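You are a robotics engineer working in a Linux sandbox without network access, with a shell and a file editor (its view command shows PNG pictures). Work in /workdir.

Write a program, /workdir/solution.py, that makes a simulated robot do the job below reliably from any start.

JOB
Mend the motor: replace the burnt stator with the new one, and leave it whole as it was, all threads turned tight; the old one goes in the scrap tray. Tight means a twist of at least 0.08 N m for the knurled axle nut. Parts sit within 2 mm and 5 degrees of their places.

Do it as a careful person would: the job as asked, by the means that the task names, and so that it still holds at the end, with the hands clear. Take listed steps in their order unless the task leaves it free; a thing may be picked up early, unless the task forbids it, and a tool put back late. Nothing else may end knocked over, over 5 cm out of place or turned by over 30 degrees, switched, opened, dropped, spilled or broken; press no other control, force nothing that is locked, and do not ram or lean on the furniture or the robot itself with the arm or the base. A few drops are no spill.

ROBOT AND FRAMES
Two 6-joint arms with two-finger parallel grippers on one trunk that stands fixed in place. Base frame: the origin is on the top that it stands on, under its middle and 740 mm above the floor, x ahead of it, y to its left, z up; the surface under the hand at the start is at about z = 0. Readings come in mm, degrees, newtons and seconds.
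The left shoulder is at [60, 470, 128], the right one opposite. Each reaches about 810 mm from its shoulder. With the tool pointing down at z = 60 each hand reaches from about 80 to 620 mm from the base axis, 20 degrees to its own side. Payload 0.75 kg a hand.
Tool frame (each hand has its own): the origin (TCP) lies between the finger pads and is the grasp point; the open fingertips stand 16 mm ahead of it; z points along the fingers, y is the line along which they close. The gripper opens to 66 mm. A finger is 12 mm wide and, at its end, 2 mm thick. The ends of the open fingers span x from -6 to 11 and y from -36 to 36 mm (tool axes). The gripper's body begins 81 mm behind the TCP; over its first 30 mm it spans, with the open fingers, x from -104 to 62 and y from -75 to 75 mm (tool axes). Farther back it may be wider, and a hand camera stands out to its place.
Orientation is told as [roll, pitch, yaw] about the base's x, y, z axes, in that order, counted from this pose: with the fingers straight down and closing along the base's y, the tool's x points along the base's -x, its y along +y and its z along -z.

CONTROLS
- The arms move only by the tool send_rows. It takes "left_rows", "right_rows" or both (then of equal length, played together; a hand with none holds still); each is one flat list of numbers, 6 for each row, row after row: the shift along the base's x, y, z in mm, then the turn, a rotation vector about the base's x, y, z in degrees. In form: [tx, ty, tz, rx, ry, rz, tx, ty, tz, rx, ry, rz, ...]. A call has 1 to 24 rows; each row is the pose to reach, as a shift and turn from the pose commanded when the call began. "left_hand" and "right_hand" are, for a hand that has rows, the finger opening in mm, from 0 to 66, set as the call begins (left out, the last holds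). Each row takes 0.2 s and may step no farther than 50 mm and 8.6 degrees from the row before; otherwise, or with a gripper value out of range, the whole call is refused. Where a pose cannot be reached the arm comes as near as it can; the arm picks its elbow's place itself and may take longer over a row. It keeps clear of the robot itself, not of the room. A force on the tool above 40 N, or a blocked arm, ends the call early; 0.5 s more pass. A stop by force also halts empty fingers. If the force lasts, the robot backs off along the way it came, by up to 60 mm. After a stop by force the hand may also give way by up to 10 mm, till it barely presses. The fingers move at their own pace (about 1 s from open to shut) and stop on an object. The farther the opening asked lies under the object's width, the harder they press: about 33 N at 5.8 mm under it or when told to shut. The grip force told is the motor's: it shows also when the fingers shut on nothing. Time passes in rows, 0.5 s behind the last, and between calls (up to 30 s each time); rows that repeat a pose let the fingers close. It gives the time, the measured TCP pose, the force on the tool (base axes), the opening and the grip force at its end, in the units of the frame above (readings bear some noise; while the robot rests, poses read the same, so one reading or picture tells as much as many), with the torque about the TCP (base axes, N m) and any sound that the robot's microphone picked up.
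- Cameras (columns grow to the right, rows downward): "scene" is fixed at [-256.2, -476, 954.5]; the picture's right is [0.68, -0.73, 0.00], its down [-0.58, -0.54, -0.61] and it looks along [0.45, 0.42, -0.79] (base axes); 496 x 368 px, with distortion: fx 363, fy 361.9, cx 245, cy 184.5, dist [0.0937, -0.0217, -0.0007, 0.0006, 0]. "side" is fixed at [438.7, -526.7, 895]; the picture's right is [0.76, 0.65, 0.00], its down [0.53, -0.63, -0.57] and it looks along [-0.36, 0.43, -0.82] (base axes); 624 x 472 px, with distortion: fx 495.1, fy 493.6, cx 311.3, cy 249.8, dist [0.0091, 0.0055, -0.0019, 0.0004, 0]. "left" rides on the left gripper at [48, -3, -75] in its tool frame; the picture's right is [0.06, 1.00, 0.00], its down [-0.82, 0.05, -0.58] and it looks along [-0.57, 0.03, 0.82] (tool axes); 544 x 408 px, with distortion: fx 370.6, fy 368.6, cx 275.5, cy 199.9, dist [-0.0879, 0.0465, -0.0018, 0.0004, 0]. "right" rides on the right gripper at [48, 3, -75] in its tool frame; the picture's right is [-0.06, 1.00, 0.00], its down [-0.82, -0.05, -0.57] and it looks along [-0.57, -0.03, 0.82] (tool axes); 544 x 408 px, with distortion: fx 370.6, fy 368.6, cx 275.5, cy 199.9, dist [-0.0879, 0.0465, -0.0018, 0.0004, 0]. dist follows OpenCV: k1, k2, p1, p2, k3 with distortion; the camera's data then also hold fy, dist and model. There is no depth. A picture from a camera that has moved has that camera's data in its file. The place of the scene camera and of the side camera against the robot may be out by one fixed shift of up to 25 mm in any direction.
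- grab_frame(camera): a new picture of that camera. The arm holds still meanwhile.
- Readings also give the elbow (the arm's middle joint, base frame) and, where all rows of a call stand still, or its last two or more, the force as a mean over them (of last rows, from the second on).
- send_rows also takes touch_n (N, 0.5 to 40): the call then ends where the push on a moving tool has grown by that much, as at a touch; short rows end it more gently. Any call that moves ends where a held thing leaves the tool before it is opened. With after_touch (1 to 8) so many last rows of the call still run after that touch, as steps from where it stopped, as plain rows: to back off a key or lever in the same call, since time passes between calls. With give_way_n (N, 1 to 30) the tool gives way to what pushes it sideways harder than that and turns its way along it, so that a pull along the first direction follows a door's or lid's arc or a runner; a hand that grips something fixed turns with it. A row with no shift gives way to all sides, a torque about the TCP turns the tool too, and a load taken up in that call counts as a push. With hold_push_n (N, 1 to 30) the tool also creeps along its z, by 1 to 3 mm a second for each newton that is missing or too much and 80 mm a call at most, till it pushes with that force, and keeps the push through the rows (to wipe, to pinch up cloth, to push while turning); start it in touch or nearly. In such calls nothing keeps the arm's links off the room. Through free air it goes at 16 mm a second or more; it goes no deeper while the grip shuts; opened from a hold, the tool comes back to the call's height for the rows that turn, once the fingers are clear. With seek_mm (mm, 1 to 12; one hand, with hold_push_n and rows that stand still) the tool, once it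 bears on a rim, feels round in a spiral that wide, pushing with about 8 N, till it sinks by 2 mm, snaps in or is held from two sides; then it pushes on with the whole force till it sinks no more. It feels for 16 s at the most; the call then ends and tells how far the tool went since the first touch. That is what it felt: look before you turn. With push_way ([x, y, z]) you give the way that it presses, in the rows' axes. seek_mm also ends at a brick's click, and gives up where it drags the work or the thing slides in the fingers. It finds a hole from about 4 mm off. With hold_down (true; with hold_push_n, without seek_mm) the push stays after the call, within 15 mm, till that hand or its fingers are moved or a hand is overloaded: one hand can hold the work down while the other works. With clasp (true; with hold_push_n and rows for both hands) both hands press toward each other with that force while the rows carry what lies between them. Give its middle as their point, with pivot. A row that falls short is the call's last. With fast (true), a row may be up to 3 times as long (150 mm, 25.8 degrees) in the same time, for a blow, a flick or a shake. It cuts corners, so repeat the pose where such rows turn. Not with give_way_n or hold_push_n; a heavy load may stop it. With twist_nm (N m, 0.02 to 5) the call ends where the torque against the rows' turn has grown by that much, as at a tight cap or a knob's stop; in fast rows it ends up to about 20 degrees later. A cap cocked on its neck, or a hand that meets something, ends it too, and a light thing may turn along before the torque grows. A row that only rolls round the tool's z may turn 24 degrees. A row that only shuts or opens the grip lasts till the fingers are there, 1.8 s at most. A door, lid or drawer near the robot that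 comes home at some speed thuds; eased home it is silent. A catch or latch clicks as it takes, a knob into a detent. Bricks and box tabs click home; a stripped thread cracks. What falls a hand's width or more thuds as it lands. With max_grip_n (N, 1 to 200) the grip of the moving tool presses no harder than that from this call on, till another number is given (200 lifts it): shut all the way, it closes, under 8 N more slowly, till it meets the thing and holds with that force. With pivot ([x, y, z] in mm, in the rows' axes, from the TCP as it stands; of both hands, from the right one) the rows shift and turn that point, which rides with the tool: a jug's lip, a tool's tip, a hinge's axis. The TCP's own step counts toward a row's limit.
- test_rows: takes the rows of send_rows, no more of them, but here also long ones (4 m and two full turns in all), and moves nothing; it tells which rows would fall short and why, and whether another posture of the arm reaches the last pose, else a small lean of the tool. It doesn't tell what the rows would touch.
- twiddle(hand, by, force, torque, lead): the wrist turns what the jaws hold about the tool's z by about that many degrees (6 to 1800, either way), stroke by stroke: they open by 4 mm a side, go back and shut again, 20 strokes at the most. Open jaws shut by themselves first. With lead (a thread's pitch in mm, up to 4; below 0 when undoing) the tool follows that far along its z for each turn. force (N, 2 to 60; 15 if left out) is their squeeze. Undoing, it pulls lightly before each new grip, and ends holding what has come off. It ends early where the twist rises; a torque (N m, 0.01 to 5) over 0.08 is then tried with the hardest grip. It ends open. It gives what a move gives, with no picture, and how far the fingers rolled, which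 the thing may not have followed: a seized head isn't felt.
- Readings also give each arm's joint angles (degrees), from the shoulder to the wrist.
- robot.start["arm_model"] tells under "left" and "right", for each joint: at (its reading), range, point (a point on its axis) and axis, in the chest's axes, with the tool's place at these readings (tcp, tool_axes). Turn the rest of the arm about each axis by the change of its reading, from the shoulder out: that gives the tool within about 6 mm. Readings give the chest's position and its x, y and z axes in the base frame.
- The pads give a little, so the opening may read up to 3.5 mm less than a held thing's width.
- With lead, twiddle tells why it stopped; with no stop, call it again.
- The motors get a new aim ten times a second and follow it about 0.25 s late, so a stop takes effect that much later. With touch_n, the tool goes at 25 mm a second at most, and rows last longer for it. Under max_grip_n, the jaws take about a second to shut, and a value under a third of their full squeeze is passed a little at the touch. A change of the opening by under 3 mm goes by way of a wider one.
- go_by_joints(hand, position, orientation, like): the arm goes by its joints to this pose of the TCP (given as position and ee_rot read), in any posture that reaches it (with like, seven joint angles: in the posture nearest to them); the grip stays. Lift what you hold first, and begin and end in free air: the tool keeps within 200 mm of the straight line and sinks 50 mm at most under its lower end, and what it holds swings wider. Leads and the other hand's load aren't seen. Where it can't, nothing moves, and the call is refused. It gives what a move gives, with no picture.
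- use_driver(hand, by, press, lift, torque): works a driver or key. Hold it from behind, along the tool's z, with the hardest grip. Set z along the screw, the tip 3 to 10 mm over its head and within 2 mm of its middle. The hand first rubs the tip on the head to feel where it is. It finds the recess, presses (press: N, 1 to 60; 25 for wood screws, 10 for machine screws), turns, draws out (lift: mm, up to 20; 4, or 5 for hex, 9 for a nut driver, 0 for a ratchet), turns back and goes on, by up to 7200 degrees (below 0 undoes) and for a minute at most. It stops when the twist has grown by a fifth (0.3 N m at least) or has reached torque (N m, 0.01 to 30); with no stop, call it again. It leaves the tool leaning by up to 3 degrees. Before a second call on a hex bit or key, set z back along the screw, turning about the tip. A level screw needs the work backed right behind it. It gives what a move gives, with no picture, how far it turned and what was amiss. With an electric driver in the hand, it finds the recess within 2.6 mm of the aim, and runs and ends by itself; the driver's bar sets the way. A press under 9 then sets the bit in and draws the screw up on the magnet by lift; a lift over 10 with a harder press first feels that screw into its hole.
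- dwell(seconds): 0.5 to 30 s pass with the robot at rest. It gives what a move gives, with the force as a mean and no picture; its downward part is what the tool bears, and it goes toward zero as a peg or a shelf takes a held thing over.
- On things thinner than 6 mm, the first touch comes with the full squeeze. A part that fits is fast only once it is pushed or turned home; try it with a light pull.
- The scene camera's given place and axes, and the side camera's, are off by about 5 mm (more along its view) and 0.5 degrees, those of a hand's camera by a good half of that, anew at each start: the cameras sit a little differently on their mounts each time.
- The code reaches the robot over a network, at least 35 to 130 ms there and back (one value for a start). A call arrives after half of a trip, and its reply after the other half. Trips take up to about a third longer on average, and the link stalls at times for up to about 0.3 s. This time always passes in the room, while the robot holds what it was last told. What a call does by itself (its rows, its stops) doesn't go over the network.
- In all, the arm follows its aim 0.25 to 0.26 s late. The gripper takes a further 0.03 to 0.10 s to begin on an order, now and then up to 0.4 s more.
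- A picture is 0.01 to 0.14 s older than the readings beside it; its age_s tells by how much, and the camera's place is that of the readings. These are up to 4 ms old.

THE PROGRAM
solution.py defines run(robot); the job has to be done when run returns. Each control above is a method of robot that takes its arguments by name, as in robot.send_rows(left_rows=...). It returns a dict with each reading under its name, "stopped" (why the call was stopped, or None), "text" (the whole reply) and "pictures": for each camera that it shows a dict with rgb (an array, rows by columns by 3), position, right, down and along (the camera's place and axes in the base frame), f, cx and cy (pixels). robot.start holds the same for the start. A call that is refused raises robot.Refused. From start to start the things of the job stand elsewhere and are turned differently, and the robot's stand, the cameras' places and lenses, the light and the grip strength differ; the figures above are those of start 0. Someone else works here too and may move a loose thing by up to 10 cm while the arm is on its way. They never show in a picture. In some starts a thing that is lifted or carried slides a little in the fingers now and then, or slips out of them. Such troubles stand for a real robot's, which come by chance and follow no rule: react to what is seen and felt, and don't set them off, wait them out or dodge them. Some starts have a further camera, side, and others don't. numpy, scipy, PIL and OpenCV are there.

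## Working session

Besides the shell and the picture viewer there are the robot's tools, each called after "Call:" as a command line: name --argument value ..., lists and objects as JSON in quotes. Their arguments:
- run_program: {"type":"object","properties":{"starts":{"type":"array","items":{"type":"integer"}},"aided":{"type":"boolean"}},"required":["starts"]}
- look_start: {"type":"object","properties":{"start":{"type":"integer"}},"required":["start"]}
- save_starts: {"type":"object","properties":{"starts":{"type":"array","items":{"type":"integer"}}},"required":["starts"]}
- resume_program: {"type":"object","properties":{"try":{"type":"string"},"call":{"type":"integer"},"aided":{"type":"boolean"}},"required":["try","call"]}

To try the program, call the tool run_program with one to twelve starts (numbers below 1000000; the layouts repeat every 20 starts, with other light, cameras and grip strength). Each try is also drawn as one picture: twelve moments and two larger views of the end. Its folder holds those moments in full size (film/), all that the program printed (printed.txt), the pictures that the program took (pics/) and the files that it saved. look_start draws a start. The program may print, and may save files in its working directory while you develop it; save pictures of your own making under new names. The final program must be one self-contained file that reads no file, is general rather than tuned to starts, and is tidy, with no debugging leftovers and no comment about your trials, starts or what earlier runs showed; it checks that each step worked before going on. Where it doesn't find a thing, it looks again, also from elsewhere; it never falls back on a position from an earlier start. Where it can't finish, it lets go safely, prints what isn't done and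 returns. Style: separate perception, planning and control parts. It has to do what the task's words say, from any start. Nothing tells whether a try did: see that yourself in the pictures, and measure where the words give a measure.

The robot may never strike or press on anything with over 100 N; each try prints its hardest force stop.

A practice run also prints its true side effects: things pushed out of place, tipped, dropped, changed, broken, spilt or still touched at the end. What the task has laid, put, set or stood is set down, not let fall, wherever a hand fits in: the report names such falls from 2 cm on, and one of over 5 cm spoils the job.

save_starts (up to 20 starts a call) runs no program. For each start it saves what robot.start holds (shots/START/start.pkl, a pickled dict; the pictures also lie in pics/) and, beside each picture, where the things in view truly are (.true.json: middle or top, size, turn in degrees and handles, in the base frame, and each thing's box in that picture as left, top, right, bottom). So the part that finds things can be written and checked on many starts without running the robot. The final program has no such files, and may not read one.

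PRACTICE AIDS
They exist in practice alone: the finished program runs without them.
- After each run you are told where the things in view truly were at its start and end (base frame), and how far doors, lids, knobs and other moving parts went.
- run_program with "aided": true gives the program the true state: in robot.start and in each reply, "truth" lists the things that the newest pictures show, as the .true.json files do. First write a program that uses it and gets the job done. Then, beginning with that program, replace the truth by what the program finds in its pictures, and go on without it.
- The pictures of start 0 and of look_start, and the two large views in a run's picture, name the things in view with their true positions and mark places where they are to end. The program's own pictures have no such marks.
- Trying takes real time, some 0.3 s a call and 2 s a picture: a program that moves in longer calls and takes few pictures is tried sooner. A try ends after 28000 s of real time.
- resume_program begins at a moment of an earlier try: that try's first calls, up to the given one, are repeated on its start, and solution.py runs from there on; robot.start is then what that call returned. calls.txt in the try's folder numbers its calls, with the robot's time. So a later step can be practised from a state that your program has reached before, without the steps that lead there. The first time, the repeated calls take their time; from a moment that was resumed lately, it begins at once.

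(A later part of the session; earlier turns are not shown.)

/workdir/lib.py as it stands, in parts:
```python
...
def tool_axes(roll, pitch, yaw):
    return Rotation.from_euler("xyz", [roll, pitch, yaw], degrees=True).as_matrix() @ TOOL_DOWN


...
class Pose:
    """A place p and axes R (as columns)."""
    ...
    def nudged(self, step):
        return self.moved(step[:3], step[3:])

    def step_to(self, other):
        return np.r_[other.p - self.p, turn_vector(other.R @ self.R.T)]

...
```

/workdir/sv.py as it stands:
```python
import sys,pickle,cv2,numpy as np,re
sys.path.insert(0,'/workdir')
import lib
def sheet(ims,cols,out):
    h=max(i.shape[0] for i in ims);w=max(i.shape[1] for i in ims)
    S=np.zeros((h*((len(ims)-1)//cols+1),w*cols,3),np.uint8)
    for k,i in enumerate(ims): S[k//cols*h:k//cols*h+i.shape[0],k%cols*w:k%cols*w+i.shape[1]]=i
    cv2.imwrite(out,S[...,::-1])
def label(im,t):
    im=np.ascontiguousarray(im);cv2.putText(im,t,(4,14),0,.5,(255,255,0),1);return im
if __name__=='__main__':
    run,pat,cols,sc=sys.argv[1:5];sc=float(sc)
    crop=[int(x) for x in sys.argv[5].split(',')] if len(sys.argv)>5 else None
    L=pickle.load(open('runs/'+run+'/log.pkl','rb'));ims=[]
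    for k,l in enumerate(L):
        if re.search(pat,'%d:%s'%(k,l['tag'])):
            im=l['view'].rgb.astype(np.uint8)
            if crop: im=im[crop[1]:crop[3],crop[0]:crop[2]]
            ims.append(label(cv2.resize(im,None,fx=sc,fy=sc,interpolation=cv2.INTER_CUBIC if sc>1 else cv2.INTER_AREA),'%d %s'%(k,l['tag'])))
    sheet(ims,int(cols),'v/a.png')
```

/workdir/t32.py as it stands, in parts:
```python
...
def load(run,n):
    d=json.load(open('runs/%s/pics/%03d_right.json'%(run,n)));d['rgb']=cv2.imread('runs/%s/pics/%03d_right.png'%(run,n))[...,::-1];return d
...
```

Call:
run_program --starts '[0,1,2,3,5,6,7,9,10,11]' --aided true

```text
start 0: the program ran to its end; ended at 1316 s after 1051 calls; force stops 0; side effects: mend stator was dropped, not set down; mend bell was dropped, not set down; picture: runs/034_start0/film.png
truly, at the start (base frame, mm): new stator middle [68.0, -278.0, 10.0], turned 81.0 degrees; purple motor bell middle [108.0, -20.0, 80.0], turned -90.0 degrees; long white propeller middle [108.0, -20.0, 98.0], turned -90.0 degrees; red thrust bearing middle [108.0, -20.0, 107.0], turned -90.0 degrees; knurled axle nut middle [108.0, -20.0, 124.0], turned -90.0 degrees; scrap tray top [199.0, -360.0, 4.0], turned -73.0 degrees; scrap tray middle [199.0, -360.0, 12.0], turned -73.0 degrees; duct tape middle [483.0, 410.0, 24.0], turned -60.0 degrees; ruler middle [513.0, -430.0, 2.0], turned -84.0 degrees; leaflet middle [403.0, -42.0, 133.0], turned -93.0 degrees
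truly, at the end (base frame, mm): new stator middle [108.0, -20.0, 76.0], turned 82.0 degrees; purple motor bell middle [108.0, -20.0, 80.0], turned -113.0 degrees; long white propeller middle [108.0, -20.0, 98.0], turned -90.0 degrees; red thrust bearing middle [108.0, -20.0, 107.0], turned -60.0 degrees; knurled axle nut middle [108.0, -20.0, 124.0], turned -102.0 degrees; burnt stator middle [197.0, -359.0, 14.0], turned -135.0 degrees; scrap tray top [199.0, -360.0, 4.0], turned -73.0 degrees; leaflet middle [406.0, -29.0, 133.0], turned -93.0 degrees; duct tape middle [483.0, 410.0, 24.0], turned -60.0 degrees; scrap tray middle [199.0, -360.0, 12.0], turned -73.0 degrees
  ! 220 301 park/grip  heard: thud
DROP bell 0 lean 65 at [ 16. -63.] n 221
injected
  exam n253 tilt 90 true (90, [199.0, -14.0, 19.0]) err [-0.  1. -1.]
  exam n302 tilt 180 true (180, [123.0, -189.0, 13.0]) err [-0.  2.  0.]
the bell is not in the fingers
  exam n326 tilt 180 true (180, [213.0, -151.0, 13.0]) err [-1.  1.  0.]
  exam n377 tilt 90 true (90, [123.0, -193.0, 19.0]) err [-1.  0. -1.]
  exam n427 tilt 0 true (0, [287.0, -315.0, 13.0]) err [-2.  2.  0.]
  ! 509 668 put_on/move  heard: thud
DROP new stator 1 lean 0 at [ -25. -145.] n 509
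injected
  exam n535 tilt 0 true (0, [76.0, -215.0, 10.0]) err [131. -87.  -1.]
  ! 573 746 pick_up/draw_up/rise/move new st stopped in row 8 (right hand): the held thing left the tool; the commanded pose is now the measured one
the new stator is not in the fingers
  exam n589 tilt 0 true (0, [75.0, -214.0, 10.0]) err [-1.  1. -1.]
  ! 644 826 put_on/move  heard: thud
DROP bell 1 lean 0 at [ 13. -36.] n 644
injected
  exam n675 tilt 90 true (90, [174.0, -286.0, 19.0]) err [-2.  0. -1.]
  exam n731 tilt 0 true (0, [315.0, -410.0, 13.0]) err [-2.  2.  0.]
  ! 892 1100 put_on/grip  heard: thud
DROP axle nut 1 lean -50 at [ 100. -173.] n 893
injected
  exam n908 tilt 0 true (0, [133.0, -198.0, 12.0]) err [-1.  0.  0.]
twist on the axle nut: 0.16 N m
nut {'centre': [108.0, -20.0, 124.0], 'yaw': -102.0, 'tilt': 0}
END n1051 t1316 pics 152 cpu 56

start 1: the program ran to its end; ended at 435 s after 292 calls; force stops 0; side effects: none; picture: runs/034_start1/film.png
truly, at the start (base frame, mm): new stator middle [75.0, -188.0, 10.0], turned 140.0 degrees; purple motor bell middle [108.0, -20.0, 80.0], turned -90.0 degrees; long white propeller middle [108.0, -20.0, 98.0], turned -90.0 degrees; red thrust bearing middle [108.0, -20.0, 107.0], turned -90.0 degrees; knurled axle nut middle [108.0, -20.0, 124.0], turned -90.0 degrees; scrap tray top [169.0, -174.0, 4.0], turned 94.0 degrees; duct tape middle [483.0, 410.0, 24.0], turned -60.0 degrees; scrap tray middle [169.0, -174.0, 12.0], turned 94.0 degrees; leaflet middle [408.0, -33.0, 133.0], turned -96.0 degrees; ruler middle [513.0, -430.0, 2.0], turned -84.0 degrees
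truly, at the end (base frame, mm): new stator middle [75.0, -188.0, 10.0], turned 140.0 degrees; purple motor bell middle [108.0, -20.0, 80.0], turned -90.0 degrees; long white propeller middle [108.0, -20.0, 98.0], turned -90.0 degrees; red thrust bearing middle [108.0, -20.0, 107.0], turned -90.0 degrees; knurled axle nut middle [298.0, -33.0, 9.0], turned -95.0 degrees; burnt stator middle [108.0, -20.0, 76.0], turned -90.0 degrees; scrap tray top [169.0, -174.0, 4.0], turned 94.0 degrees; scrap tray middle [169.0, -174.0, 12.0], turned 94.0 degrees; leaflet middle [408.0, -33.0, 133.0], turned -96.0 degrees; duct tape middle [483.0, 410.0, 24.0], turned -60.0 degrees
  ! 126 201 park/grip  heard: thud
DROP axle nut 0 lean -42 at [ 61. -13.] n 127
injected
the axle nut is not on the axle
the axle nut is not on the axle
the axle nut is not on the axle
the axle nut is not on the axle
the axle nut is not on the axle
stopped: the axle nut keeps getting away
not done: take the motor apart; scrap the burnt stator; fit the new stator; put the motor together; tighten the axle nut
nut {'centre': [298.0, -33.0, 9.0], 'yaw': -95.0, 'tilt': 90}
END n292 t435 pics 49 cpu 21

start 2: the program ran to its end; ended at 583 s after 457 calls; force stops 0; side effects: mend bell on the floor; mend burnt is still touched; picture: runs/034_start2/film.png
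truly, at the start (base frame, mm): new stator middle [201.0, -100.0, 10.0], turned -170.0 degrees; purple motor bell middle [108.0, 30.0, 80.0], turned -90.0 degrees; long white propeller middle [108.0, 30.0, 98.0], turned -90.0 degrees; red thrust bearing middle [108.0, 30.0, 107.0], turned -90.0 degrees; knurled axle nut middle [108.0, 30.0, 124.0], turned -90.0 degrees; scrap tray top [65.0, -165.0, 4.0], turned -121.0 degrees; duct tape middle [483.0, 460.0, 24.0], turned -60.0 degrees; ruler middle [513.0, -380.0, 2.0], turned -84.0 degrees; leaflet middle [384.0, 96.0, 133.0], turned -80.0 degrees; scrap tray middle [65.0, -165.0, 12.0], turned -121.0 degrees
truly, at the end (base frame, mm): new stator middle [201.0, -100.0, 10.0], turned -170.0 degrees; purple motor bell middle [417.0, -876.0, -727.0], turned -92.0 degrees; long white propeller middle [267.0, -84.0, 5.0], turned -79.0 degrees; red thrust bearing middle [148.0, -222.0, 4.0], turned -90.0 degrees; knurled axle nut middle [221.0, -164.0, 12.0], turned 110.0 degrees; burnt stator middle [108.0, 30.0, 165.0], turned -89.0 degrees; scrap tray top [65.0, -165.0, 4.0], turned -121.0 degrees; scrap tray middle [65.0, -165.0, 12.0], turned -121.0 degrees; duct tape middle [483.0, 460.0, 24.0], turned -60.0 degrees; leaflet middle [384.0, 96.0, 133.0], turned -80.0 degrees
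  ! 136 202 park/move  heard: thud
DROP axle nut 0 lean 0 at [ 103. -238.] n 136
injected
  exam n151 tilt 0 true (0, [191.0, -163.0, 12.0]) err [-2.  0.  0.]
  ! 275 366 park/grip  heard: thud
  ! 276 368 park/move/move  heard: thud
DROP bell 0 lean 47 at [ 36. -96.] n 276
injected
the bell is not in the fingers
the bell is not in the fingers
the bell is not in the fingers
the bell is not in the fingers
the bell is not in the fingers
stopped: the bell keeps getting away
stopped: the bell is not in the fingers
not done: take the motor apart; scrap the burnt stator; fit the new stator; put the motor together; tighten the axle nut
nut {'centre': [221.0, -164.0, 12.0], 'yaw': 110.0, 'tilt': 0}
END n457 t583 pics 83 cpu 28

start 3: the program ran to its end; ended at 796 s after 589 calls; force stops 0; side effects: none; picture: runs/034_start3/film.png
truly, at the start (base frame, mm): new stator middle [138.0, -145.0, 10.0], turned 45.0 degrees; purple motor bell middle [158.0, 30.0, 80.0], turned -90.0 degrees; long white propeller middle [158.0, 30.0, 98.0], turned -90.0 degrees; red thrust bearing middle [158.0, 30.0, 107.0], turned -90.0 degrees; knurled axle nut middle [158.0, 30.0, 124.0], turned -90.0 degrees; scrap tray top [247.0, -308.0, 4.0], turned -56.0 degrees; duct tape middle [533.0, 460.0, 24.0], turned -60.0 degrees; scrap tray middle [247.0, -308.0, 12.0], turned -56.0 degrees; ruler middle [563.0, -380.0, 2.0], turned -84.0 degrees
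truly, at the end (base frame, mm): new stator middle [87.0, -303.0, 15.0], turned 55.0 degrees; purple motor bell middle [360.0, -283.0, 13.0], turned 167.0 degrees; long white propeller middle [44.0, -243.0, 5.0], turned -120.0 degrees; red thrust bearing middle [214.0, -193.0, 4.0], turned -62.0 degrees; knurled axle nut middle [160.0, -229.0, 12.0], turned -14.0 degrees; burnt stator middle [248.0, -318.0, 14.0], turned -120.0 degrees; scrap tray top [248.0, -314.0, 4.0], turned -55.0 degrees; scrap tray middle [248.0, -314.0, 12.0], turned -55.0 degrees; duct tape middle [533.0, 460.0, 24.0], turned -60.0 degrees; ruler middle [563.0, -380.0, 2.0], turned -84.0 degrees; leaflet middle [390.0, 65.0, 133.0], turned -97.0 degrees
  ! 159 240 park/move  heard: thud
DROP thrust bearing 0 lean 0 at [  44. -112.] n 159
injected
  exam n174 tilt 0 true (180, [250.0, -93.0, 4.0]) err [-0. -0.  0.]
  ! 257 365 park/grip  heard: thud
DROP bell 0 lean -48 at [  46. -143.] n 258
injected
  exam n273 tilt 0 true (0, [214.0, -113.0, 13.0]) err [0. 1. 0.]
  ! 360 492 put_on/move  heard: thud
DROP new stator 1 lean 0 at [ -2. -47.] n 360
injected
  exam n393 tilt 90 true (90, [87.0, -303.0, 15.0]) err [133.  92.   0.]
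the new stator is not in the fingers
  exam n418 tilt 0 true (90, [87.0, -303.0, 15.0]) err [159.  51.  -6.]
the new stator was not made out
  exam n476 tilt 90 true (90, [87.0, -303.0, 15.0]) err [133.  93.   0.]
the new stator is not in the fingers
  exam n519 tilt 90 true (90, [87.0, -303.0, 15.0]) err [131.  93.  -0.]
the new stator is not in the fingers
  exam n548 tilt 0 true (90, [87.0, -303.0, 15.0]) err [455.  52.  -6.]
the new stator was not made out
stopped: the new stator keeps getting away
not done: fit the new stator; put the motor together; tighten the axle nut
nut {'centre': [160.0, -229.0, 12.0], 'yaw': -14.0, 'tilt': 0}
END n589 t796 pics 113 cpu 38

start 5: the program ran to its end; ended at 831 s after 580 calls; force stops 0; side effects: none; picture: runs/034_start5/film.png
truly, at the start (base frame, mm): new stator middle [40.0, -192.0, 10.0], turned -11.0 degrees; purple motor bell middle [158.0, 30.0, 80.0], turned -90.0 degrees; long white propeller middle [158.0, 30.0, 98.0], turned -90.0 degrees; red thrust bearing middle [158.0, 30.0, 107.0], turned -90.0 degrees; knurled axle nut middle [158.0, 30.0, 124.0], turned -90.0 degrees; scrap tray top [188.0, -180.0, 4.0], turned -15.0 degrees; duct tape middle [533.0, 460.0, 24.0], turned -60.0 degrees; scrap tray middle [188.0, -180.0, 12.0], turned -15.0 degrees
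truly, at the end (base frame, mm): new stator middle [40.0, -192.0, 10.0], turned -11.0 degrees; purple motor bell middle [9.0, -75.0, 19.0], turned -33.0 degrees; long white propeller middle [312.0, -62.0, 5.0], turned -90.0 degrees; red thrust bearing middle [292.0, -237.0, 4.0], turned 154.0 degrees; knurled axle nut middle [85.0, -255.0, 12.0], turned -105.0 degrees; scrap tray top [188.0, -180.0, 4.0], turned -15.0 degrees; scrap tray middle [188.0, -180.0, 12.0], turned -15.0 degrees; duct tape middle [533.0, 460.0, 24.0], turned -60.0 degrees
  ! 129 202 park/grip  heard: thud
DROP axle nut 0 lean 42 at [ -52. -226.] n 130
injected
  exam n145 tilt 90 true (90, [20.0, -236.0, 9.0]) err [ 1.  0. -0.]
  exam n195 tilt 0 true (0, [269.0, -326.0, 12.0]) err [0. 3. 0.]
  ! 242 351 park/grip  heard: thud
DROP thrust bearing 0 lean -54 at [ 111. -238.] n 243
injected
  exam n258 tilt 0 true (0, [345.0, -226.0, 4.0]) err [-1.  2.  0.]
  ! 343 472 park/grip  heard: thud
DROP bell 0 lean 44 at [  -9. -242.] n 344
injected
  exam n379 tilt 90 true (90, [9.0, -75.0, 19.0]) err [ 3.  3. -1.]
the fingers did not get down around the bell
  exam n425 tilt 90 true (90, [9.0, -75.0, 19.0]) err [ 3.  3. -1.]
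the fingers did not get down around the bell
  exam n472 tilt 90 true (90, [9.0, -75.0, 19.0]) err [ 3.  3. -1.]
the fingers did not get down around the bell
  exam n518 tilt 90 true (90, [9.0, -75.0, 19.0]) err [ 3.  3. -1.]
the fingers did not get down around the bell
  exam n564 tilt 90 true (90, [9.0, -75.0, 19.0]) err [ 3.  3. -1.]
the fingers did not get down around the bell
stopped: the bell keeps getting away
not done: take the motor apart; scrap the burnt stator; fit the new stator; put the motor together; tighten the axle nut
nut {'centre': [85.0, -255.0, 12.0], 'yaw': -105.0, 'tilt': 0}
END n580 t831 pics 96 cpu 39

start 6: the program ran to its end; ended at 419 s after 295 calls; force stops 0; side effects: none; picture: runs/034_start6/film.png
truly, at the start (base frame, mm): new stator middle [171.0, -188.0, 10.0], turned 124.0 degrees; purple motor bell middle [158.0, -20.0, 80.0], turned -90.0 degrees; long white propeller middle [158.0, -20.0, 98.0], turned -90.0 degrees; red thrust bearing middle [158.0, -20.0, 107.0], turned -90.0 degrees; knurled axle nut middle [158.0, -20.0, 124.0], turned -90.0 degrees; scrap tray top [183.0, -320.0, 4.0], turned -92.0 degrees; duct tape middle [533.0, 410.0, 24.0], turned -60.0 degrees; scrap tray middle [183.0, -320.0, 12.0], turned -92.0 degrees; ruler middle [563.0, -430.0, 2.0], turned -84.0 degrees
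truly, at the end (base frame, mm): new stator middle [171.0, -188.0, 10.0], turned 124.0 degrees; purple motor bell middle [158.0, -20.0, 80.0], turned -90.0 degrees; long white propeller middle [158.0, -20.0, 98.0], turned -90.0 degrees; red thrust bearing middle [158.0, -20.0, 107.0], turned -90.0 degrees; knurled axle nut middle [213.0, -123.0, 12.0], turned 81.0 degrees; burnt stator middle [158.0, -20.0, 76.0], turned -90.0 degrees; scrap tray top [183.0, -320.0, 4.0], turned -92.0 degrees; leaflet middle [395.0, -4.0, 133.0], turned -87.0 degrees; duct tape middle [533.0, 410.0, 24.0], turned -60.0 degrees; scrap tray middle [183.0, -320.0, 12.0], turned -92.0 degrees
  ! 124 191 park/move  heard: thud
DROP axle nut 0 lean 0 at [  79. -147.] n 124
injected
the axle nut is not on the axle
the axle nut is not on the axle
the axle nut is not on the axle
the axle nut is not on the axle
the axle nut is not on the axle
stopped: the axle nut keeps getting away
not done: take the motor apart; scrap the burnt stator; fit the new stator; put the motor together; tighten the axle nut
nut {'centre': [213.0, -123.0, 12.0], 'yaw': 81.0, 'tilt': 0}
END n295 t419 pics 49 cpu 22

start 7: the program ran to its end; ended at 461 s after 312 calls; force stops 0; side effects: none; picture: runs/034_start7/film.png
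truly, at the start (base frame, mm): new stator middle [173.0, -133.0, 10.0], turned -32.0 degrees; purple motor bell middle [158.0, -20.0, 80.0], turned -90.0 degrees; long white propeller middle [158.0, -20.0, 98.0], turned -90.0 degrees; red thrust bearing middle [158.0, -20.0, 107.0], turned -90.0 degrees; knurled axle nut middle [158.0, -20.0, 124.0], turned -90.0 degrees; scrap tray top [145.0, -246.0, 4.0], turned -44.0 degrees; scrap tray middle [145.0, -246.0, 12.0], turned -44.0 degrees; duct tape middle [533.0, 410.0, 24.0], turned -60.0 degrees; leaflet middle [385.0, -28.0, 133.0], turned -83.0 degrees
truly, at the end (base frame, mm): new stator middle [173.0, -133.0, 10.0], turned -32.0 degrees; purple motor bell middle [158.0, -20.0, 80.0], turned -90.0 degrees; long white propeller middle [158.0, -20.0, 98.0], turned -82.0 degrees; red thrust bearing middle [158.0, -20.0, 107.0], turned -82.0 degrees; knurled axle nut middle [143.0, -231.0, 13.0], turned 75.0 degrees; burnt stator middle [158.0, -20.0, 76.0], turned -90.0 degrees; scrap tray top [157.0, -242.0, 4.0], turned -30.0 degrees; scrap tray middle [157.0, -242.0, 12.0], turned -30.0 degrees; leaflet middle [385.0, -28.0, 133.0], turned -83.0 degrees; duct tape middle [533.0, 410.0, 24.0], turned -60.0 degrees
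  ! 130 213 park/grip  heard: thud
DROP axle nut 0 lean 47 at [  39. -234.] n 131
injected
the axle nut is not on the axle
the axle nut is not on the axle
  exam n231 tilt 90 true (90, [145.0, -205.0, 13.0]) err [-4. 20. -4.]
the axle nut is not in the fingers
the axle nut is not on the axle
the axle nut is not on the axle
stopped: the axle nut keeps getting away
not done: take the motor apart; scrap the burnt stator; fit the new stator; put the motor together; tighten the axle nut
nut {'centre': [143.0, -231.0, 13.0], 'yaw': 75.0, 'tilt': 90}
END n312 t461 pics 51 cpu 21

start 9: the program ran to its end; ended at 489 s after 346 calls; force stops 0; side effects: none; picture: runs/034_start9/film.png
truly, at the start (base frame, mm): new stator middle [219.0, -99.0, 10.0], turned 89.0 degrees; purple motor bell middle [158.0, 30.0, 80.0], turned -90.0 degrees; long white propeller middle [158.0, 30.0, 98.0], turned -90.0 degrees; red thrust bearing middle [158.0, 30.0, 107.0], turned -90.0 degrees; knurled axle nut middle [158.0, 30.0, 124.0], turned -90.0 degrees; scrap tray top [132.0, -189.0, 4.0], turned -177.0 degrees; duct tape middle [533.0, 460.0, 24.0], turned -60.0 degrees; leaflet middle [377.0, -69.0, 133.0], turned -81.0 degrees; scrap tray middle [132.0, -189.0, 12.0], turned -177.0 degrees; ruler middle [563.0, -380.0, 2.0], turned -84.0 degrees
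truly, at the end (base frame, mm): new stator middle [231.0, -107.0, 10.0], turned 106.0 degrees; purple motor bell middle [158.0, 30.0, 80.0], turned -90.0 degrees; long white propeller middle [158.0, 30.0, 98.0], turned -113.0 degrees; red thrust bearing middle [158.0, 30.0, 107.0], turned -113.0 degrees; knurled axle nut middle [159.0, -53.0, 19.0], turned -10.0 degrees; burnt stator middle [158.0, 30.0, 76.0], turned -90.0 degrees; scrap tray top [132.0, -189.0, 4.0], turned -177.0 degrees; leaflet middle [377.0, -69.0, 133.0], turned -81.0 degrees; scrap tray middle [132.0, -189.0, 12.0], turned -177.0 degrees; duct tape middle [533.0, 460.0, 24.0], turned -60.0 degrees
  ! 132 202 park/move  heard: thud
DROP axle nut 0 lean 0 at [   1. -305.] n 132
injected
the axle nut is not on the axle
  exam n200 tilt 90 true (90, [159.0, -53.0, 19.0]) err [-221.  -50.  -10.]
the fingers did not get down around the axle nut
  exam n248 tilt 90 true (90, [159.0, -53.0, 19.0]) err [26. -4. -4.]
the axle nut is not in the fingers
the axle nut is not on the axle
the axle nut is not on the axle
stopped: the axle nut keeps getting away
not done: take the motor apart; scrap the burnt stator; fit the new stator; put the motor together; tighten the axle nut
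nut {'centre': [159.0, -53.0, 19.0], 'yaw': -10.0, 'tilt': 90}
END n346 t489 pics 54 cpu 26

start 10: the program ran to its end; ended at 700 s after 515 calls; force stops 0; side effects: mend burnt was dropped, not set down; picture: runs/034_start10/film.png
truly, at the start (base frame, mm): new stator middle [277.0, 12.0, 10.0], turned 103.0 degrees; purple motor bell middle [158.0, 30.0, 80.0], turned -90.0 degrees; long white propeller middle [158.0, 30.0, 98.0], turned -90.0 degrees; red thrust bearing middle [158.0, 30.0, 107.0], turned -90.0 degrees; knurled axle nut middle [158.0, 30.0, 124.0], turned -90.0 degrees; burnt stator middle [158.0, 30.0, 76.0], turned -90.0 degrees; scrap tray top [195.0, -175.0, 4.0], turned -98.0 degrees; leaflet middle [430.0, 83.0, 133.0], turned -91.0 degrees; scrap tray middle [195.0, -175.0, 12.0], turned -98.0 degrees; ruler middle [563.0, -380.0, 2.0], turned -84.0 degrees
truly, at the end (base frame, mm): new stator middle [277.0, 12.0, 10.0], turned 103.0 degrees; purple motor bell middle [292.0, -240.0, 13.0], turned 117.0 degrees; long white propeller middle [74.0, -197.0, 5.0], turned -75.0 degrees; red thrust bearing middle [302.0, -168.0, 4.0], turned -75.0 degrees; knurled axle nut middle [282.0, -59.0, 12.0], turned -13.0 degrees; burnt stator middle [58.0, -17.0, 15.0], turned -78.0 degrees; scrap tray top [195.0, -176.0, 4.0], turned -97.0 degrees; duct tape middle [533.0, 460.0, 24.0], turned -60.0 degrees; scrap tray middle [195.0, -176.0, 12.0], turned -97.0 degrees
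  ! 220 304 park/grip  heard: thud
DROP bell 0 lean 42 at [  81. -184.] n 221
injected
  exam n243 tilt 180 true (180, [200.0, -430.0, 13.0]) err [-3.  4.  0.]
  exam n295 tilt 90 true (90, [357.0, -321.0, 19.0]) err [-5.  2. -1.]
  exam n344 tilt 0 true (0, [420.0, -326.0, 13.0]) err [-6.  2.  0.]
  ! 394 538 scrap/grip  heard: thud
DROP burnt stator 0 lean 47 at [  48. -172.] n 395
injected
  exam n426 tilt 0 true (90, [58.0, -18.0, 15.0]) err [-5. -1. -6.]
the burnt stator was not made out
stopped: a pose is out of reach
not done: scrap the burnt stator; fit the new stator; put the motor together; tighten the axle nut
nut {'centre': [282.0, -59.0, 12.0], 'yaw': -13.0, 'tilt': 0}
END n515 t700 pics 84 cpu 33

start 11: the program ran to its end; ended at 305 s after 212 calls; force stops 0; side effects: none; picture: runs/034_start11/film.png
truly, at the start (base frame, mm): new stator middle [195.0, -160.0, 10.0], turned -29.0 degrees; purple motor bell middle [108.0, -20.0, 80.0], turned -90.0 degrees; long white propeller middle [108.0, -20.0, 98.0], turned -90.0 degrees; red thrust bearing middle [108.0, -20.0, 107.0], turned -90.0 degrees; knurled axle nut middle [108.0, -20.0, 124.0], turned -90.0 degrees; scrap tray top [73.0, -202.0, 4.0], turned 26.0 degrees; duct tape middle [483.0, 410.0, 24.0], turned -60.0 degrees; ruler middle [513.0, -430.0, 2.0], turned -84.0 degrees; scrap tray middle [73.0, -202.0, 12.0], turned 26.0 degrees
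truly, at the end (base frame, mm): new stator middle [195.0, -160.0, 10.0], turned -29.0 degrees; purple motor bell middle [108.0, -20.0, 80.0], turned -90.0 degrees; long white propeller middle [108.0, -20.0, 98.0], turned -90.0 degrees; red thrust bearing middle [79.0, -223.0, 13.0], turned 110.0 degrees; knurled axle nut middle [238.0, -210.0, 12.0], turned -13.0 degrees; burnt stator middle [108.0, -20.0, 76.0], turned -90.0 degrees; scrap tray top [73.0, -202.0, 4.0], turned 26.0 degrees; scrap tray middle [73.0, -202.0, 12.0], turned 26.0 degrees; duct tape middle [483.0, 410.0, 24.0], turned -60.0 degrees; leaflet middle [416.0, -23.0, 133.0], turned -82.0 degrees
  ! 161 233 park/grip  heard: thud
DROP thrust bearing 0 lean 54 at [ 16. -77.] n 162
injected
  exam n196 tilt 90 true (90, [79.0, -223.0, 13.0]) err [-78. 179.  -4.]
the fingers did not get down around the thrust bearing
stopped: a pose is out of reach
not done: take the motor apart; scrap the burnt stator; fit the new stator; put the motor together; tighten the axle nut
nut {'centre': [238.0, -210.0, 12.0], 'yaw': -13.0, 'tilt': 0}
END n212 t305 pics 29 cpu 13
```

```bash
cd /workdir; cat > t47.py <<'E'
import pickle,sys,cv2,numpy as np
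import wrap as W
from lib import *
from sv import sheet,label
ims=[]
for spec in sys.argv[3:]:
    st,ns=spec.split(':');L=pickle.load(open('runs/%s_start%s/log.pkl'%(sys.argv[1],st),'rb'))
    for n in ns.split(','):
        l=min(L,key=lambda l:abs(l['n']-int(n)));sc=float(sys.argv[2])
        ims.append(label(cv2.resize(l['view'].rgb,None,fx=sc,fy=sc,interpolation=cv2.INTER_AREA),st+' '+l['tag'][:40]))
sheet(ims,4,'v/a.png')
E
python3 - <<'E'
import pickle,sys
sys.path.insert(0,'/workdir')
import wrap
for st,a,b in((0,509,545),(1,127,160),(3,360,395),(6,124,150),(10,395,520),(11,162,215)):
    L=pickle.load(open('/workdir/runs/034_start%d/log.pkl'%st,'rb'))
    print(st,[(l['n'],l['tag'].split('/')[-2][:6] if '/' in l['tag'] else '') for l in L if a<=l['n']<=b])
    C=pickle.load(open('/workdir/runs/034_start%d/calls.pkl'%st,'rb'))
    if st in(10,11):
        for c in C[-7:]: print('   ',c['n'],c['where'],c['reply'].get('right_position'),c['reply'].get('right_joint angles'))
E
```

```text
0 [(514, 'search'), (517, 'search'), (520, 'search'), (524, 'search'), (529, 'look_a'), (532, 'look_a'), (535, 'look_a'), (539, 'approa'), (543, 'search')]
1 [(132, 'search'), (136, 'search'), (140, 'search'), (144, 'search'), (147, 'search'), (150, 'search'), (154, 'grip_n')]
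3 [(365, 'search'), (369, 'search'), (373, 'search'), (377, 'search'), (380, 'search'), (383, 'search'), (387, 'look_a'), (390, 'look_a'), (393, 'look_a')]
6 [(129, 'search'), (133, 'search'), (137, 'search'), (141, 'search'), (144, 'search'), (147, 'search')]
10 [(400, 'search'), (403, 'search'), (406, 'search'), (410, 'search'), (413, 'search'), (418, 'look_a'), (422, 'look_a'), (426, 'look_a'), (431, 'approa'), (433, 'approa'), (436, 'search'), (439, 'approa'), (441, 'approa'), (444, 'search'), (449, 'approa'), (451, 'approa'), (457, 'search'), (462, 'approa'), (464, 'approa'), (470, 'search'), (473, 'approa'), (475, 'approa'), (478, 'search'), (483, 'approa'), (485, 'approa'), (491, 'search'), (496, 'search'), (499, 'search'), (502, 'search'), (506, 'search'), (512, 'look_a'), (515, '')]
    509 recover/stand_up/examine/look_around/travel/move/move [224.0, -267.3, 412.6] [50.7, -8.3, 0.0, 61.6, 0.5, 125.5, -11.7]
    510 recover/stand_up/examine/look_around/travel/move/move [225.5, -267.2, 413.8] [50.5, -8.0, 0.0, 61.2, 0.5, 125.5, -11.9]
    511 recover/stand_up/examine/look_around/travel/move/move [209.8, -240.0, 388.4] [56.7, -8.1, 0.0, 67.0, 0.3, 120.8, -3.6]
    512 recover/stand_up/examine/look_around/look/look None None
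    513 withdraw/grip [237.4, -256.8, 413.3] [50.0, -5.1, 0.0, 58.1, 0.3, 125.6, -12.6]
    514 withdraw/move/move [257.7, -275.4, 417.5] [44.2, -5.1, 0.0, 57.0, 0.6, 125.6, -22.0]
    515 look None None
11 [(167, 'search'), (171, 'search'), (175, 'search'), (179, 'search'), (182, 'search'), (185, 'search'), (190, 'look_a'), (193, 'look_a'), (196, 'look_a'), (212, '')]
    206 recover/stand_up/tip_over/shift/lower/creep [27.3, -71.1, 326.3] [94.0, 11.9, 0.0, 55.2, 1.5, 111.8, 27.9]
    207 recover/stand_up/tip_over/shift/lower/ease [56.2, -95.9, 388.2] [90.0, 13.8, 0.0, 38.7, 1.4, 125.6, 27.3]
    208 recover/grip [57.6, -96.2, 388.7] [89.7, 13.9, 0.0, 38.4, 1.6, 125.8, 27.4]
    209 recover/search/sweep/grip [59.3, -96.7, 390.4] [89.3, 13.9, 0.0, 38.0, 1.8, 126.0, 27.3]
    210 withdraw/grip [61.1, -95.3, 389.4] [88.9, 13.9, 0.0, 38.3, 2.1, 125.6, 27.3]
    211 withdraw/move/move [61.7, -173.3, 246.0] [88.8, -11.7, 0.0, 99.4, 1.4, 92.4, -0.8]
    212 look None None
```

```bash
cd /workdir; python3 - <<'E'
import pickle,sys,numpy as np
sys.path.insert(0,'/workdir')
import wrap
for st,a,b in((11,186,207),(10,484,509),(5,380,398)):
    C=pickle.load(open('/workdir/runs/034_start%d/calls.pkl'%st,'rb'))
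    for c in C:
        if a<=c['n']<=b and c['name']=='send_rows':
            r=c['reply'];print(st,c['n'],'/'.join(c['where'].split('/')[-3:]),r['right_position'],r['right_ee_rot'],r['right_force'],np.round(c['args']['right_rows'][-6:]),r['text'].split('1.0]]')[-1].strip()[:120].replace('\n','|'))
E
python3 t47.py 034 .62 0:514,517,524,529 1:132,136,140,150 3:365,369,373,387 6:129,133,137,147
```

```text
11 186 recover/stand_up/grip [248.9, -191.4, 300.5] [1.2, -1.5, 100.3] [-5.1, -5.8, -7.2] [-0. -2.  2.  0. -0. -0.] 
11 187 travel/move/move [170.6, -221.0, 302.9] [1.3, 0.5, 40.7] [5.0, 8.9, 5.2] [-81. -33.   3.  -1.   2. -60.] 
11 188 travel/move/move [-2.6, -75.6, 203.9] [0.9, 1.0, 39.9] [1.4, -10.6, -3.6] [-191.  170. -113.   -1.    1.   -1.] 
11 189 travel/move/move [-3.0, -74.7, 203.1] [1.0, 1.0, 39.9] [2.1, -11.0, -3.6] [-1.  1. -0.  0.  0. -0.] 
11 191 travel/move/move [13.8, -79.0, 199.2] [1.8, 0.2, 89.5] [-1.2, 3.4, 2.0] [18. -7. -1.  2. -1. 50.] 
11 192 travel/move/move [12.9, -80.5, 197.3] [1.8, 0.5, 89.5] [0.4, -5.0, -4.2] [-3.  1. -0.  0. -0.  0.] 
11 194 travel/move/move [31.2, -73.0, 201.6] [1.2, -1.7, 137.0] [0.5, -11.3, -3.6] [19.  9. -1.  2. -1. 50.] 
11 195 travel/move/move [33.0, -73.0, 201.4] [1.3, -1.8, 136.8] [0.7, -3.9, -0.2] [-3.  1. -0.  0. -0.  0.] 
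11 197 stand_up/tip_over/grip [49.1, -84.2, 208.2] [1.9, -1.8, 134.3] [-1.1, 12.8, 1.0] [ 19. -17.  15.   1.   1.  -3.] 
11 198 travel/move/move [297.2, -234.1, 220.9] [1.3, -1.1, 67.3] [-7.1, -7.1, -4.7] [ 252. -146.    2.   -2.    0.  -67.] 
11 199 travel/move/move [18.5, -60.5, 191.1] [1.3, 0.1, 66.9] [1.1, -11.7, -4.7] [-290.  179.  -28.   -1.    1.    0.] 
11 200 travel/move/move [27.7, -68.4, 109.9] [1.1, 0.3, 65.7] [0.1, 1.1, 5.3] [  -0.   -3. -130.   -0.   -0.   -0.] 
11 201 shift/glide/move [29.6, -67.0, 103.3] [1.6, -0.7, 65.3] [0.2, -1.7, 3.2] [ -2.   7. -17.   1.   0.   0.] 
11 202 shift/glide/move [29.5, -67.1, 103.0] [1.9, -1.0, 65.2] [-0.4, 2.1, 4.7] [-1.  1. -8.  0.  0.  0.] 
11 203 shift/lower/creep [27.4, -71.8, 156.3] [0.6, 1.4, 65.2] [1.5, 1.1, -6.2] [-3. -3. 73. -0. -0.  0.] 
11 204 shift/lower/creep [26.4, -69.9, 205.8] [0.7, 1.3, 65.8] [-0.7, 1.1, -5.5] [-1.  1. 51.  0.  0.  1.] 
11 205 shift/lower/creep [26.2, -69.7, 264.7] [1.4, 0.1, 66.3] [-0.5, -8.7, -6.3] [ 0. -0. 47. -0.  0.  0.] 
11 206 shift/lower/creep [27.3, -71.1, 326.3] [1.7, -0.4, 66.6] [0.0, -13.2, -10.0] [ 0. -2. 56. -0. -0.  0.] 
11 207 shift/lower/ease [56.2, -95.9, 388.2] [1.9, -1.2, 63.5] [0.2, -14.2, -14.8] [ 33. -29.  73.   1.  -0.  -4.] 
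10 484 approach/move/move [83.1, -30.1, 116.3] [0.0, -1.1, 169.2] [-0.6, -1.1, 4.2] [-189.   85. -280.   -0.    0.   87.] 
10 486 search/sweep/grip [103.8, -43.6, 138.1] [1.7, -1.0, 158.5] [-0.1, -1.7, -7.8] [ 24. -11.  40.   1.   0. -11.] 
10 487 travel/move/move [124.9, -56.4, 220.6] [1.3, -1.0, 147.8] [0.5, -1.1, -7.5] [ 20. -15.  80.  -0.   0. -11.] 
10 488 travel/move/move [227.4, -92.1, 303.6] [0.6, -0.3, 80.0] [-7.1, -13.8, -11.5] [107. -36.  72.  -2.   1. -68.] 
10 489 travel/move/move [74.1, -57.2, 308.0] [0.6, -0.4, 80.2] [0.5, -9.6, -5.4] [-158.   35.    0.    0.    0.    1.] 
10 490 travel/move/move [72.3, -57.6, 302.8] [0.4, 0.3, 80.0] [0.4, 7.0, 7.3] [-1. -2. -6. -1.  0.  1.] 
10 492 recover/grip [89.2, -68.5, 335.4] [0.3, 0.0, 70.4] [-2.0, -15.0, -12.7] [ 19. -11.  37.   1.  -0. -11.] 
10 493 search/sweep/grip [105.8, -80.2, 371.5] [0.7, -0.9, 60.7] [-0.6, 3.0, 4.1] [ 17. -12.  34.   0.  -0. -10.] 
10 494 travel/move/move [90.2, -100.1, 307.1] [0.5, -0.2, 80.2] [2.2, 14.3, 8.9] [-18. -23. -59.   1.  -0.  20.] 
10 495 travel/move/move [88.1, -100.7, 302.5] [0.5, 0.3, 80.5] [1.3, 4.3, 6.7] [ -1.   6. -15.  -2.   0.   0.] 
10 497 travel/move/move [351.7, -482.4, 346.5] [0.4, -0.5, 71.2] [-9.3, 0.6, -10.7] [ 266. -382.   48.    1.   -1.  -10.] 
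10 498 travel/move/move [348.0, -482.6, 349.6] [0.3, -0.5, 71.1] [10.5, -0.7, 10.1] [-9.  2.  5. -0. -1.  1.] 
10 500 travel/move/move [236.1, -357.4, 348.8] [-0.1, -0.8, 91.4] [7.4, 4.1, 8.8] [-110.  121.   -2.    0.    0.   20.] 
10 501 travel/move/move [235.6, -357.4, 347.9] [-0.1, -0.9, 91.5] [7.0, 2.7, 8.6] [-0.  0. -0.  0. -0.  0.] 
10 503 travel/move/move [189.3, -266.7, 377.7] [0.3, -0.4, 82.7] [-3.8, -6.7, -11.6] [-44.  93.  25.  -1.   1.  -9.] 
10 504 travel/move/move [72.9, -296.0, 350.7] [0.1, -0.6, 82.3] [0.7, 5.8, 9.0] [-120.  -34.  -26.    1.    0.   -1.] 
10 505 travel/move/move [72.3, -296.9, 352.1] [0.1, -0.5, 82.3] [0.9, 5.7, 8.3] [-1.  0. -0.  0.  0.  1.] 
10 507 recover/stand_up/grip [85.1, -305.9, 380.3] [-0.1, -1.2, 74.8] [-0.4, -5.1, -11.2] [15. -7. 31.  0. -0. -8.] 
10 508 travel/move/move [223.9, -268.6, 406.4] [0.4, -0.1, 67.2] [-6.3, -6.0, -13.8] [141.  38.  26.  -1.   1.  -8.] 
10 509 travel/move/move [224.0, -267.3, 412.6] [0.1, -1.2, 62.6] [-5.4, -7.1, -13.4] [-174.  230. -182.    0.    1.  -34.] 
5 380 stand_up/tip_over/grip [12.7, -91.6, 191.0] [0.7, 0.2, 97.5] [0.5, 5.7, 2.2] [ -8.  -5.   3.   0.   0. -22.] 
5 381 travel/move/move [2.0, -76.9, 182.9] [0.3, 0.6, 36.1] [2.8, -11.3, -3.9] [-11.  23. -12.  -1.   1. -68.] 
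5 382 travel/move/move [1.9, -76.7, 183.1] [0.3, 0.6, 36.2] [1.6, -10.9, -3.1] [   4.   -5. -121.   -1.   -0.   -0.] 
5 383 shift/glide/move [-0.3, -74.4, 183.8] [0.2, 0.1, 33.1] [-1.8, 6.5, 5.1] [  1.  -1. -22.  -0.  -0.  -0.] 
5 384 shift/glide/move [-0.3, -73.0, 180.8] [-0.4, 0.6, 31.4] [-1.8, 11.2, 5.7] [ 0. -1. -9. -0.  0. -0.] 
5 385 shift/lower/creep [-1.2, -73.6, 323.6] [0.2, 0.4, 32.0] [1.4, -13.9, -11.1] [ -0.   1. 138.  -0.  -0.   0.] 
5 386 shift/lower/creep [-1.9, -66.5, 362.3] [0.5, 0.2, 32.1] [2.1, -18.1, -17.6] [  1.  -5. 155.   2.   0.   0.] 
5 387 shift/lower/creep [-2.0, -66.5, 363.5] [0.5, 0.2, 32.1] [-0.5, -0.3, 2.5] [ 0. -2. 35.  0. -0.  0.] 
5 388 shift/lower/creep [-2.3, -63.2, 354.9] [-0.2, 0.5, 32.1] [-2.6, 15.8, 14.1] [ 0. -1. -2. -0.  0.  0.] 
5 389 shift/lower/ease [-3.1, -64.0, 361.2] [0.6, 0.3, 25.0] [2.7, -19.1, -17.0] [-13.  13.   2.  -1.   1. -20.] 
5 390 recover/grip [-4.5, -62.4, 363.0] [1.4, 0.2, 17.8] [-1.2, 10.6, 10.9] [-1.  0.  5.  1.  0. -7.] 
5 391 search/sweep/grip [-6.5, -63.4, 366.1] [1.6, 0.5, 10.7] [1.7, -10.7, -8.9] [-2.  2.  1.  1.  0. -7.] 
5 392 travel/move/move [59.9, -258.8, 368.5] [0.6, -0.1, 84.9] [-0.1, 7.9, 7.9] [  68. -201.   -0.   -1.   -3.   75.] 
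5 393 travel/move/move [-8.3, -92.4, 269.3] [0.4, 0.8, 84.9] [2.8, -11.4, -6.3] [-71. 175. -98.  -0.   0.   0.] 
5 394 travel/move/move [-8.7, -92.8, 270.4] [0.5, 0.3, 84.9] [-3.0, 14.8, 7.8] [ 4. -8.  9.  1.  0. -0.] 
5 396 travel/move/move [353.0, -189.4, 312.7] [0.3, -0.1, 75.5] [-11.6, -10.0, -11.6] [362. -93.  37.  -1.  -1. -10.] 
5 397 travel/move/move [330.9, -469.4, 317.0] [-0.3, -0.5, 75.2] [10.1, 0.9, 6.3] [ -30. -280.    4.   -0.   -1.    0.] 
5 398 travel/move/move [332.6, -469.3, 314.4] [0.3, -0.5, 75.6] [-7.7, 0.5, -5.8] [11.  1. -5. -0.  1.  0.] 
```

View /workdir/v/a.png

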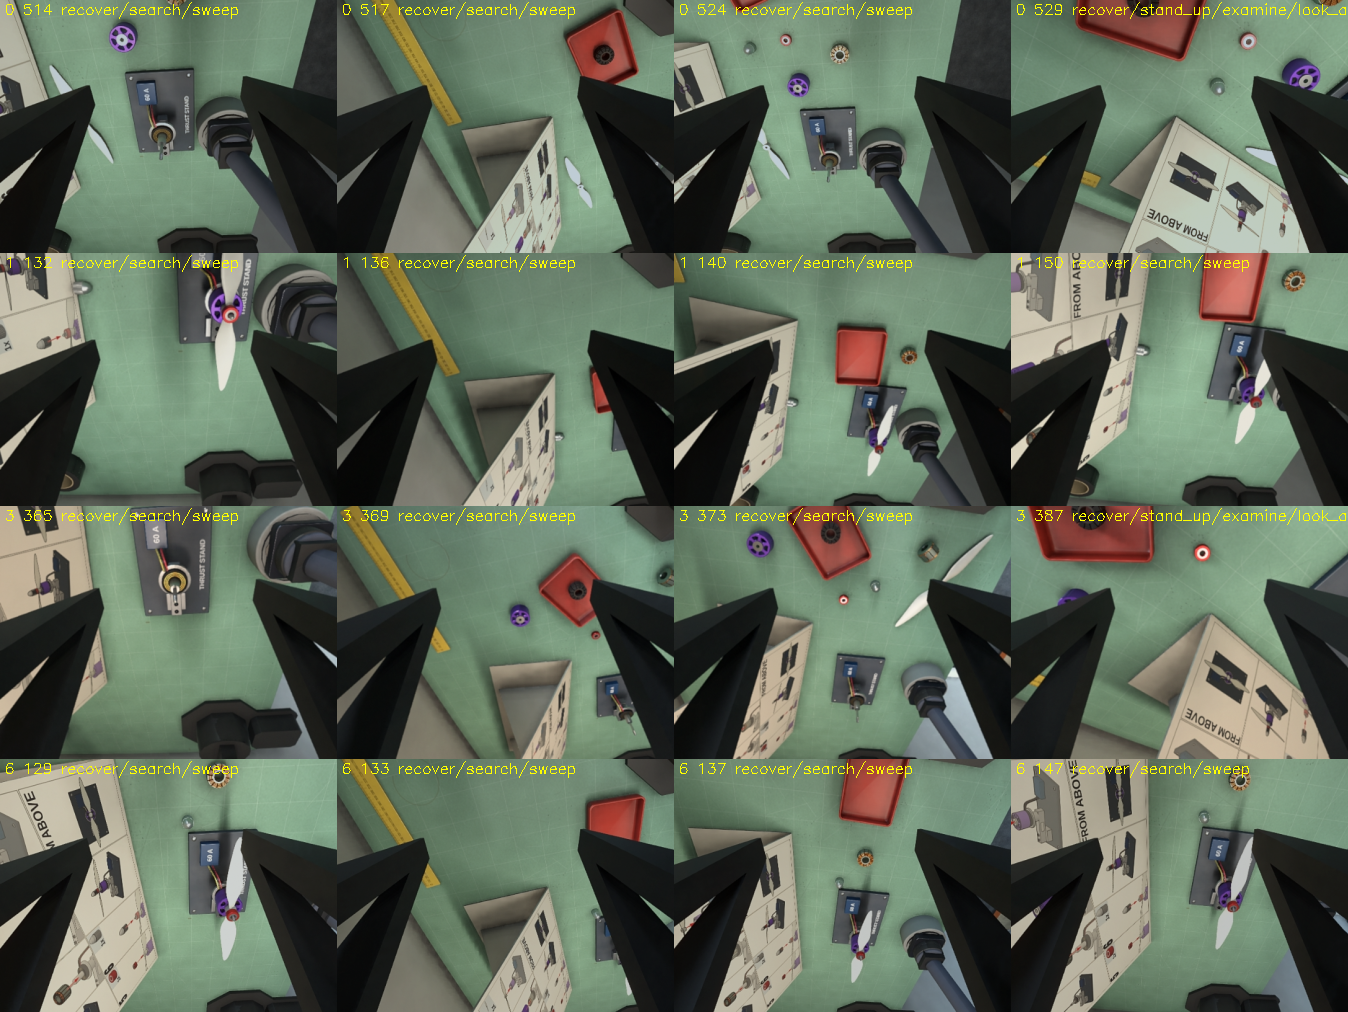

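```bash
cd /workdir; python3 - <<'E'
import pickle,sys,numpy as np
sys.path.insert(0,'/workdir')
import wrap
C=pickle.load(open('/workdir/runs/034_start11/calls.pkl','rb'))
c=[c for c in C if c['n']==200][0];print(c['reply']['text']);print([k for k in c['reply']])
# how large do shortfalls get in normal runs
from lib import *
import glob
for run in sorted(glob.glob('runs/029_start8[5-9]'))+['runs/034_start11','runs/034_start5']:
    C=pickle.load(open(run+'/calls.pkl','rb'));cmd=None;out=[]
    for c in C:
        if c['name']!='send_rows' or 'right_rows' not in c['args']: continue
        r=c['reply'];P=Pose(r['right_position'],tool_axes(*r['right_ee_rot']))
        if cmd is None or r['stopped']: cmd=P;prev=P;continue
        step=np.array(c['args']['right_rows'][-6:]);cmd=cmd.nudged(step)
        e=cmd.step_to(P);out.append((c['n'],np.linalg.norm(e[:3]),np.linalg.norm(e[3:]),c['where'].split('/')[-2:]))
    print(run,[(n,round(a),round(b),w) for n,a,b,w in sorted(out,key=lambda o:-o[1])[:3]],'max rot',round(max(o[2] for o in out)))
    if '034' in run: print([(n,round(a),round(b)) for n,a,b,w in out if 186<n<212 or 378<n<400])
E
```

```text
time_s: 288.8
left_position: [396.5, 470.2, 283.5]
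left_ee_rot: [-0.1, 0.9, -0.2]
left_force: [0.1, 0.7, -0.9]
left_torque: [0.02, -0.01, 0.01]
left_grip_width: 66.1
left_grip_force: 0.0
left_joint angles: [-0.1, -2.9, 0.0, 82.8, 0.1, 101.0, -0.4]
left_elbow: [103.7, 473.7, 432.2]
right_position: [27.7, -68.4, 109.9]
right_ee_rot: [1.1, 0.3, 65.7]
right_force: [0.1, 1.1, 5.3]
right_torque: [-0.27, 0.02, -0.03]
right_grip_width: 31.7
right_grip_force: 0.0
right_joint angles: [94.0, 11.7, 0.0, 97.8, 1.2, 70.3, 27.8]
right_elbow: [53.9, -350.4, 409.3]
right hand out of reach, approached as far as the arm can: row 5 (row 5: the arm would meet the robot's body; short by 4.0 mm and 0.0 degrees)
right joints allow a turn about the tool's z of: [0.0, -40.0]
chest position: [0.0, 0.1, 127.9]
chest axes: [[1.0, 0.0, 0.0], [0.0, 1.0, 0.0], [0.0, 0.0, 1.0]]
['stopped', 'text', 'time_s', 'left_position', 'left_ee_rot', 'left_force', 'left_torque', 'left_grip_width', 'left_grip_force', 'left_joint angles', 'left_elbow', 'right_position', 'right_ee_rot', 'right_force', 'right_torque', 'right_grip_width', 'right_grip_force', 'right_joint angles', 'right_elbow', 'right hand out of reach, approached as far as the arm can', "right joints allow a turn about the tool's z of", 'chest position', 'chest axes']
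runs/029_start85 [(114, 27, 4, ['rise', 'move']), (99, 27, 4, ['rise', 'move']), (91, 26, 4, ['rise', 'move'])] max rot 4
runs/029_start86 [(233, 22, 3, ['rise', 'move']), (202, 22, 2, ['rise', 'move']), (89, 22, 4, ['rise', 'move'])] max rot 4
runs/029_start87 [(89, 24, 3, ['rise', 'move']), (218, 24, 3, ['move', 'move']), (248, 24, 3, ['move', 'move'])] max rot 4
runs/029_start88 [(146, 26, 3, ['rise', 'move']), (240, 25, 3, ['rise', 'move']), (298, 25, 3, ['rise', 'move'])] max rot 4
runs/029_start89 [(94, 21, 4, ['rise', 'move']), (111, 21, 4, ['rise', 'move']), (118, 20, 4, ['rise', 'move'])] max rot 4
runs/034_start11 [(202, 97, 5, ['glide', 'move']), (206, 95, 5, ['lower', 'creep']), (205, 90, 5, ['lower', 'creep'])] max rot 5
[(187, 7, 1), (188, 31, 1), (189, 32, 1), (191, 28, 1), (192, 30, 1), (194, 31, 3), (195, 35, 3), (197, 28, 3), (198, 30, 2), (199, 41, 3), (200, 78, 4), (201, 90, 5), (202, 97, 5), (203, 83, 5), (204, 82, 5), (205, 90, 5), (206, 95, 5), (207, 83, 4), (208, 14, 2), (209, 15, 2), (210, 15, 1), (211, 16, 2)]
runs/034_start5 [(570, 161, 27, ['lower', 'creep']), (524, 161, 27, ['lower', 'creep']), (523, 158, 27, ['glide', 'move'])] max rot 35
[(187, 2, 1), (188, 7, 1), (190, 5, 1), (191, 2, 1), (193, 5, 2), (194, 3, 2), (196, 1, 2), (197, 1, 1), (198, 2, 1), (200, 8, 1), (202, 7, 1), (204, 7, 1), (205, 7, 1), (206, 6, 1), (207, 6, 1), (208, 4, 1), (209, 8, 2), (211, 6, 2), (380, 10, 22), (381, 14, 16), (382, 123, 16), (383, 146, 19), (384, 152, 20), (385, 157, 20), (386, 44, 20), (387, 23, 20), (388, 24, 20), (389, 8, 7), (390, 8, 7), (391, 9, 7), (392, 13, 8), (393, 9, 8), (394, 13, 7), (396, 11, 7), (397, 4, 8), (398, 13, 8)]
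```

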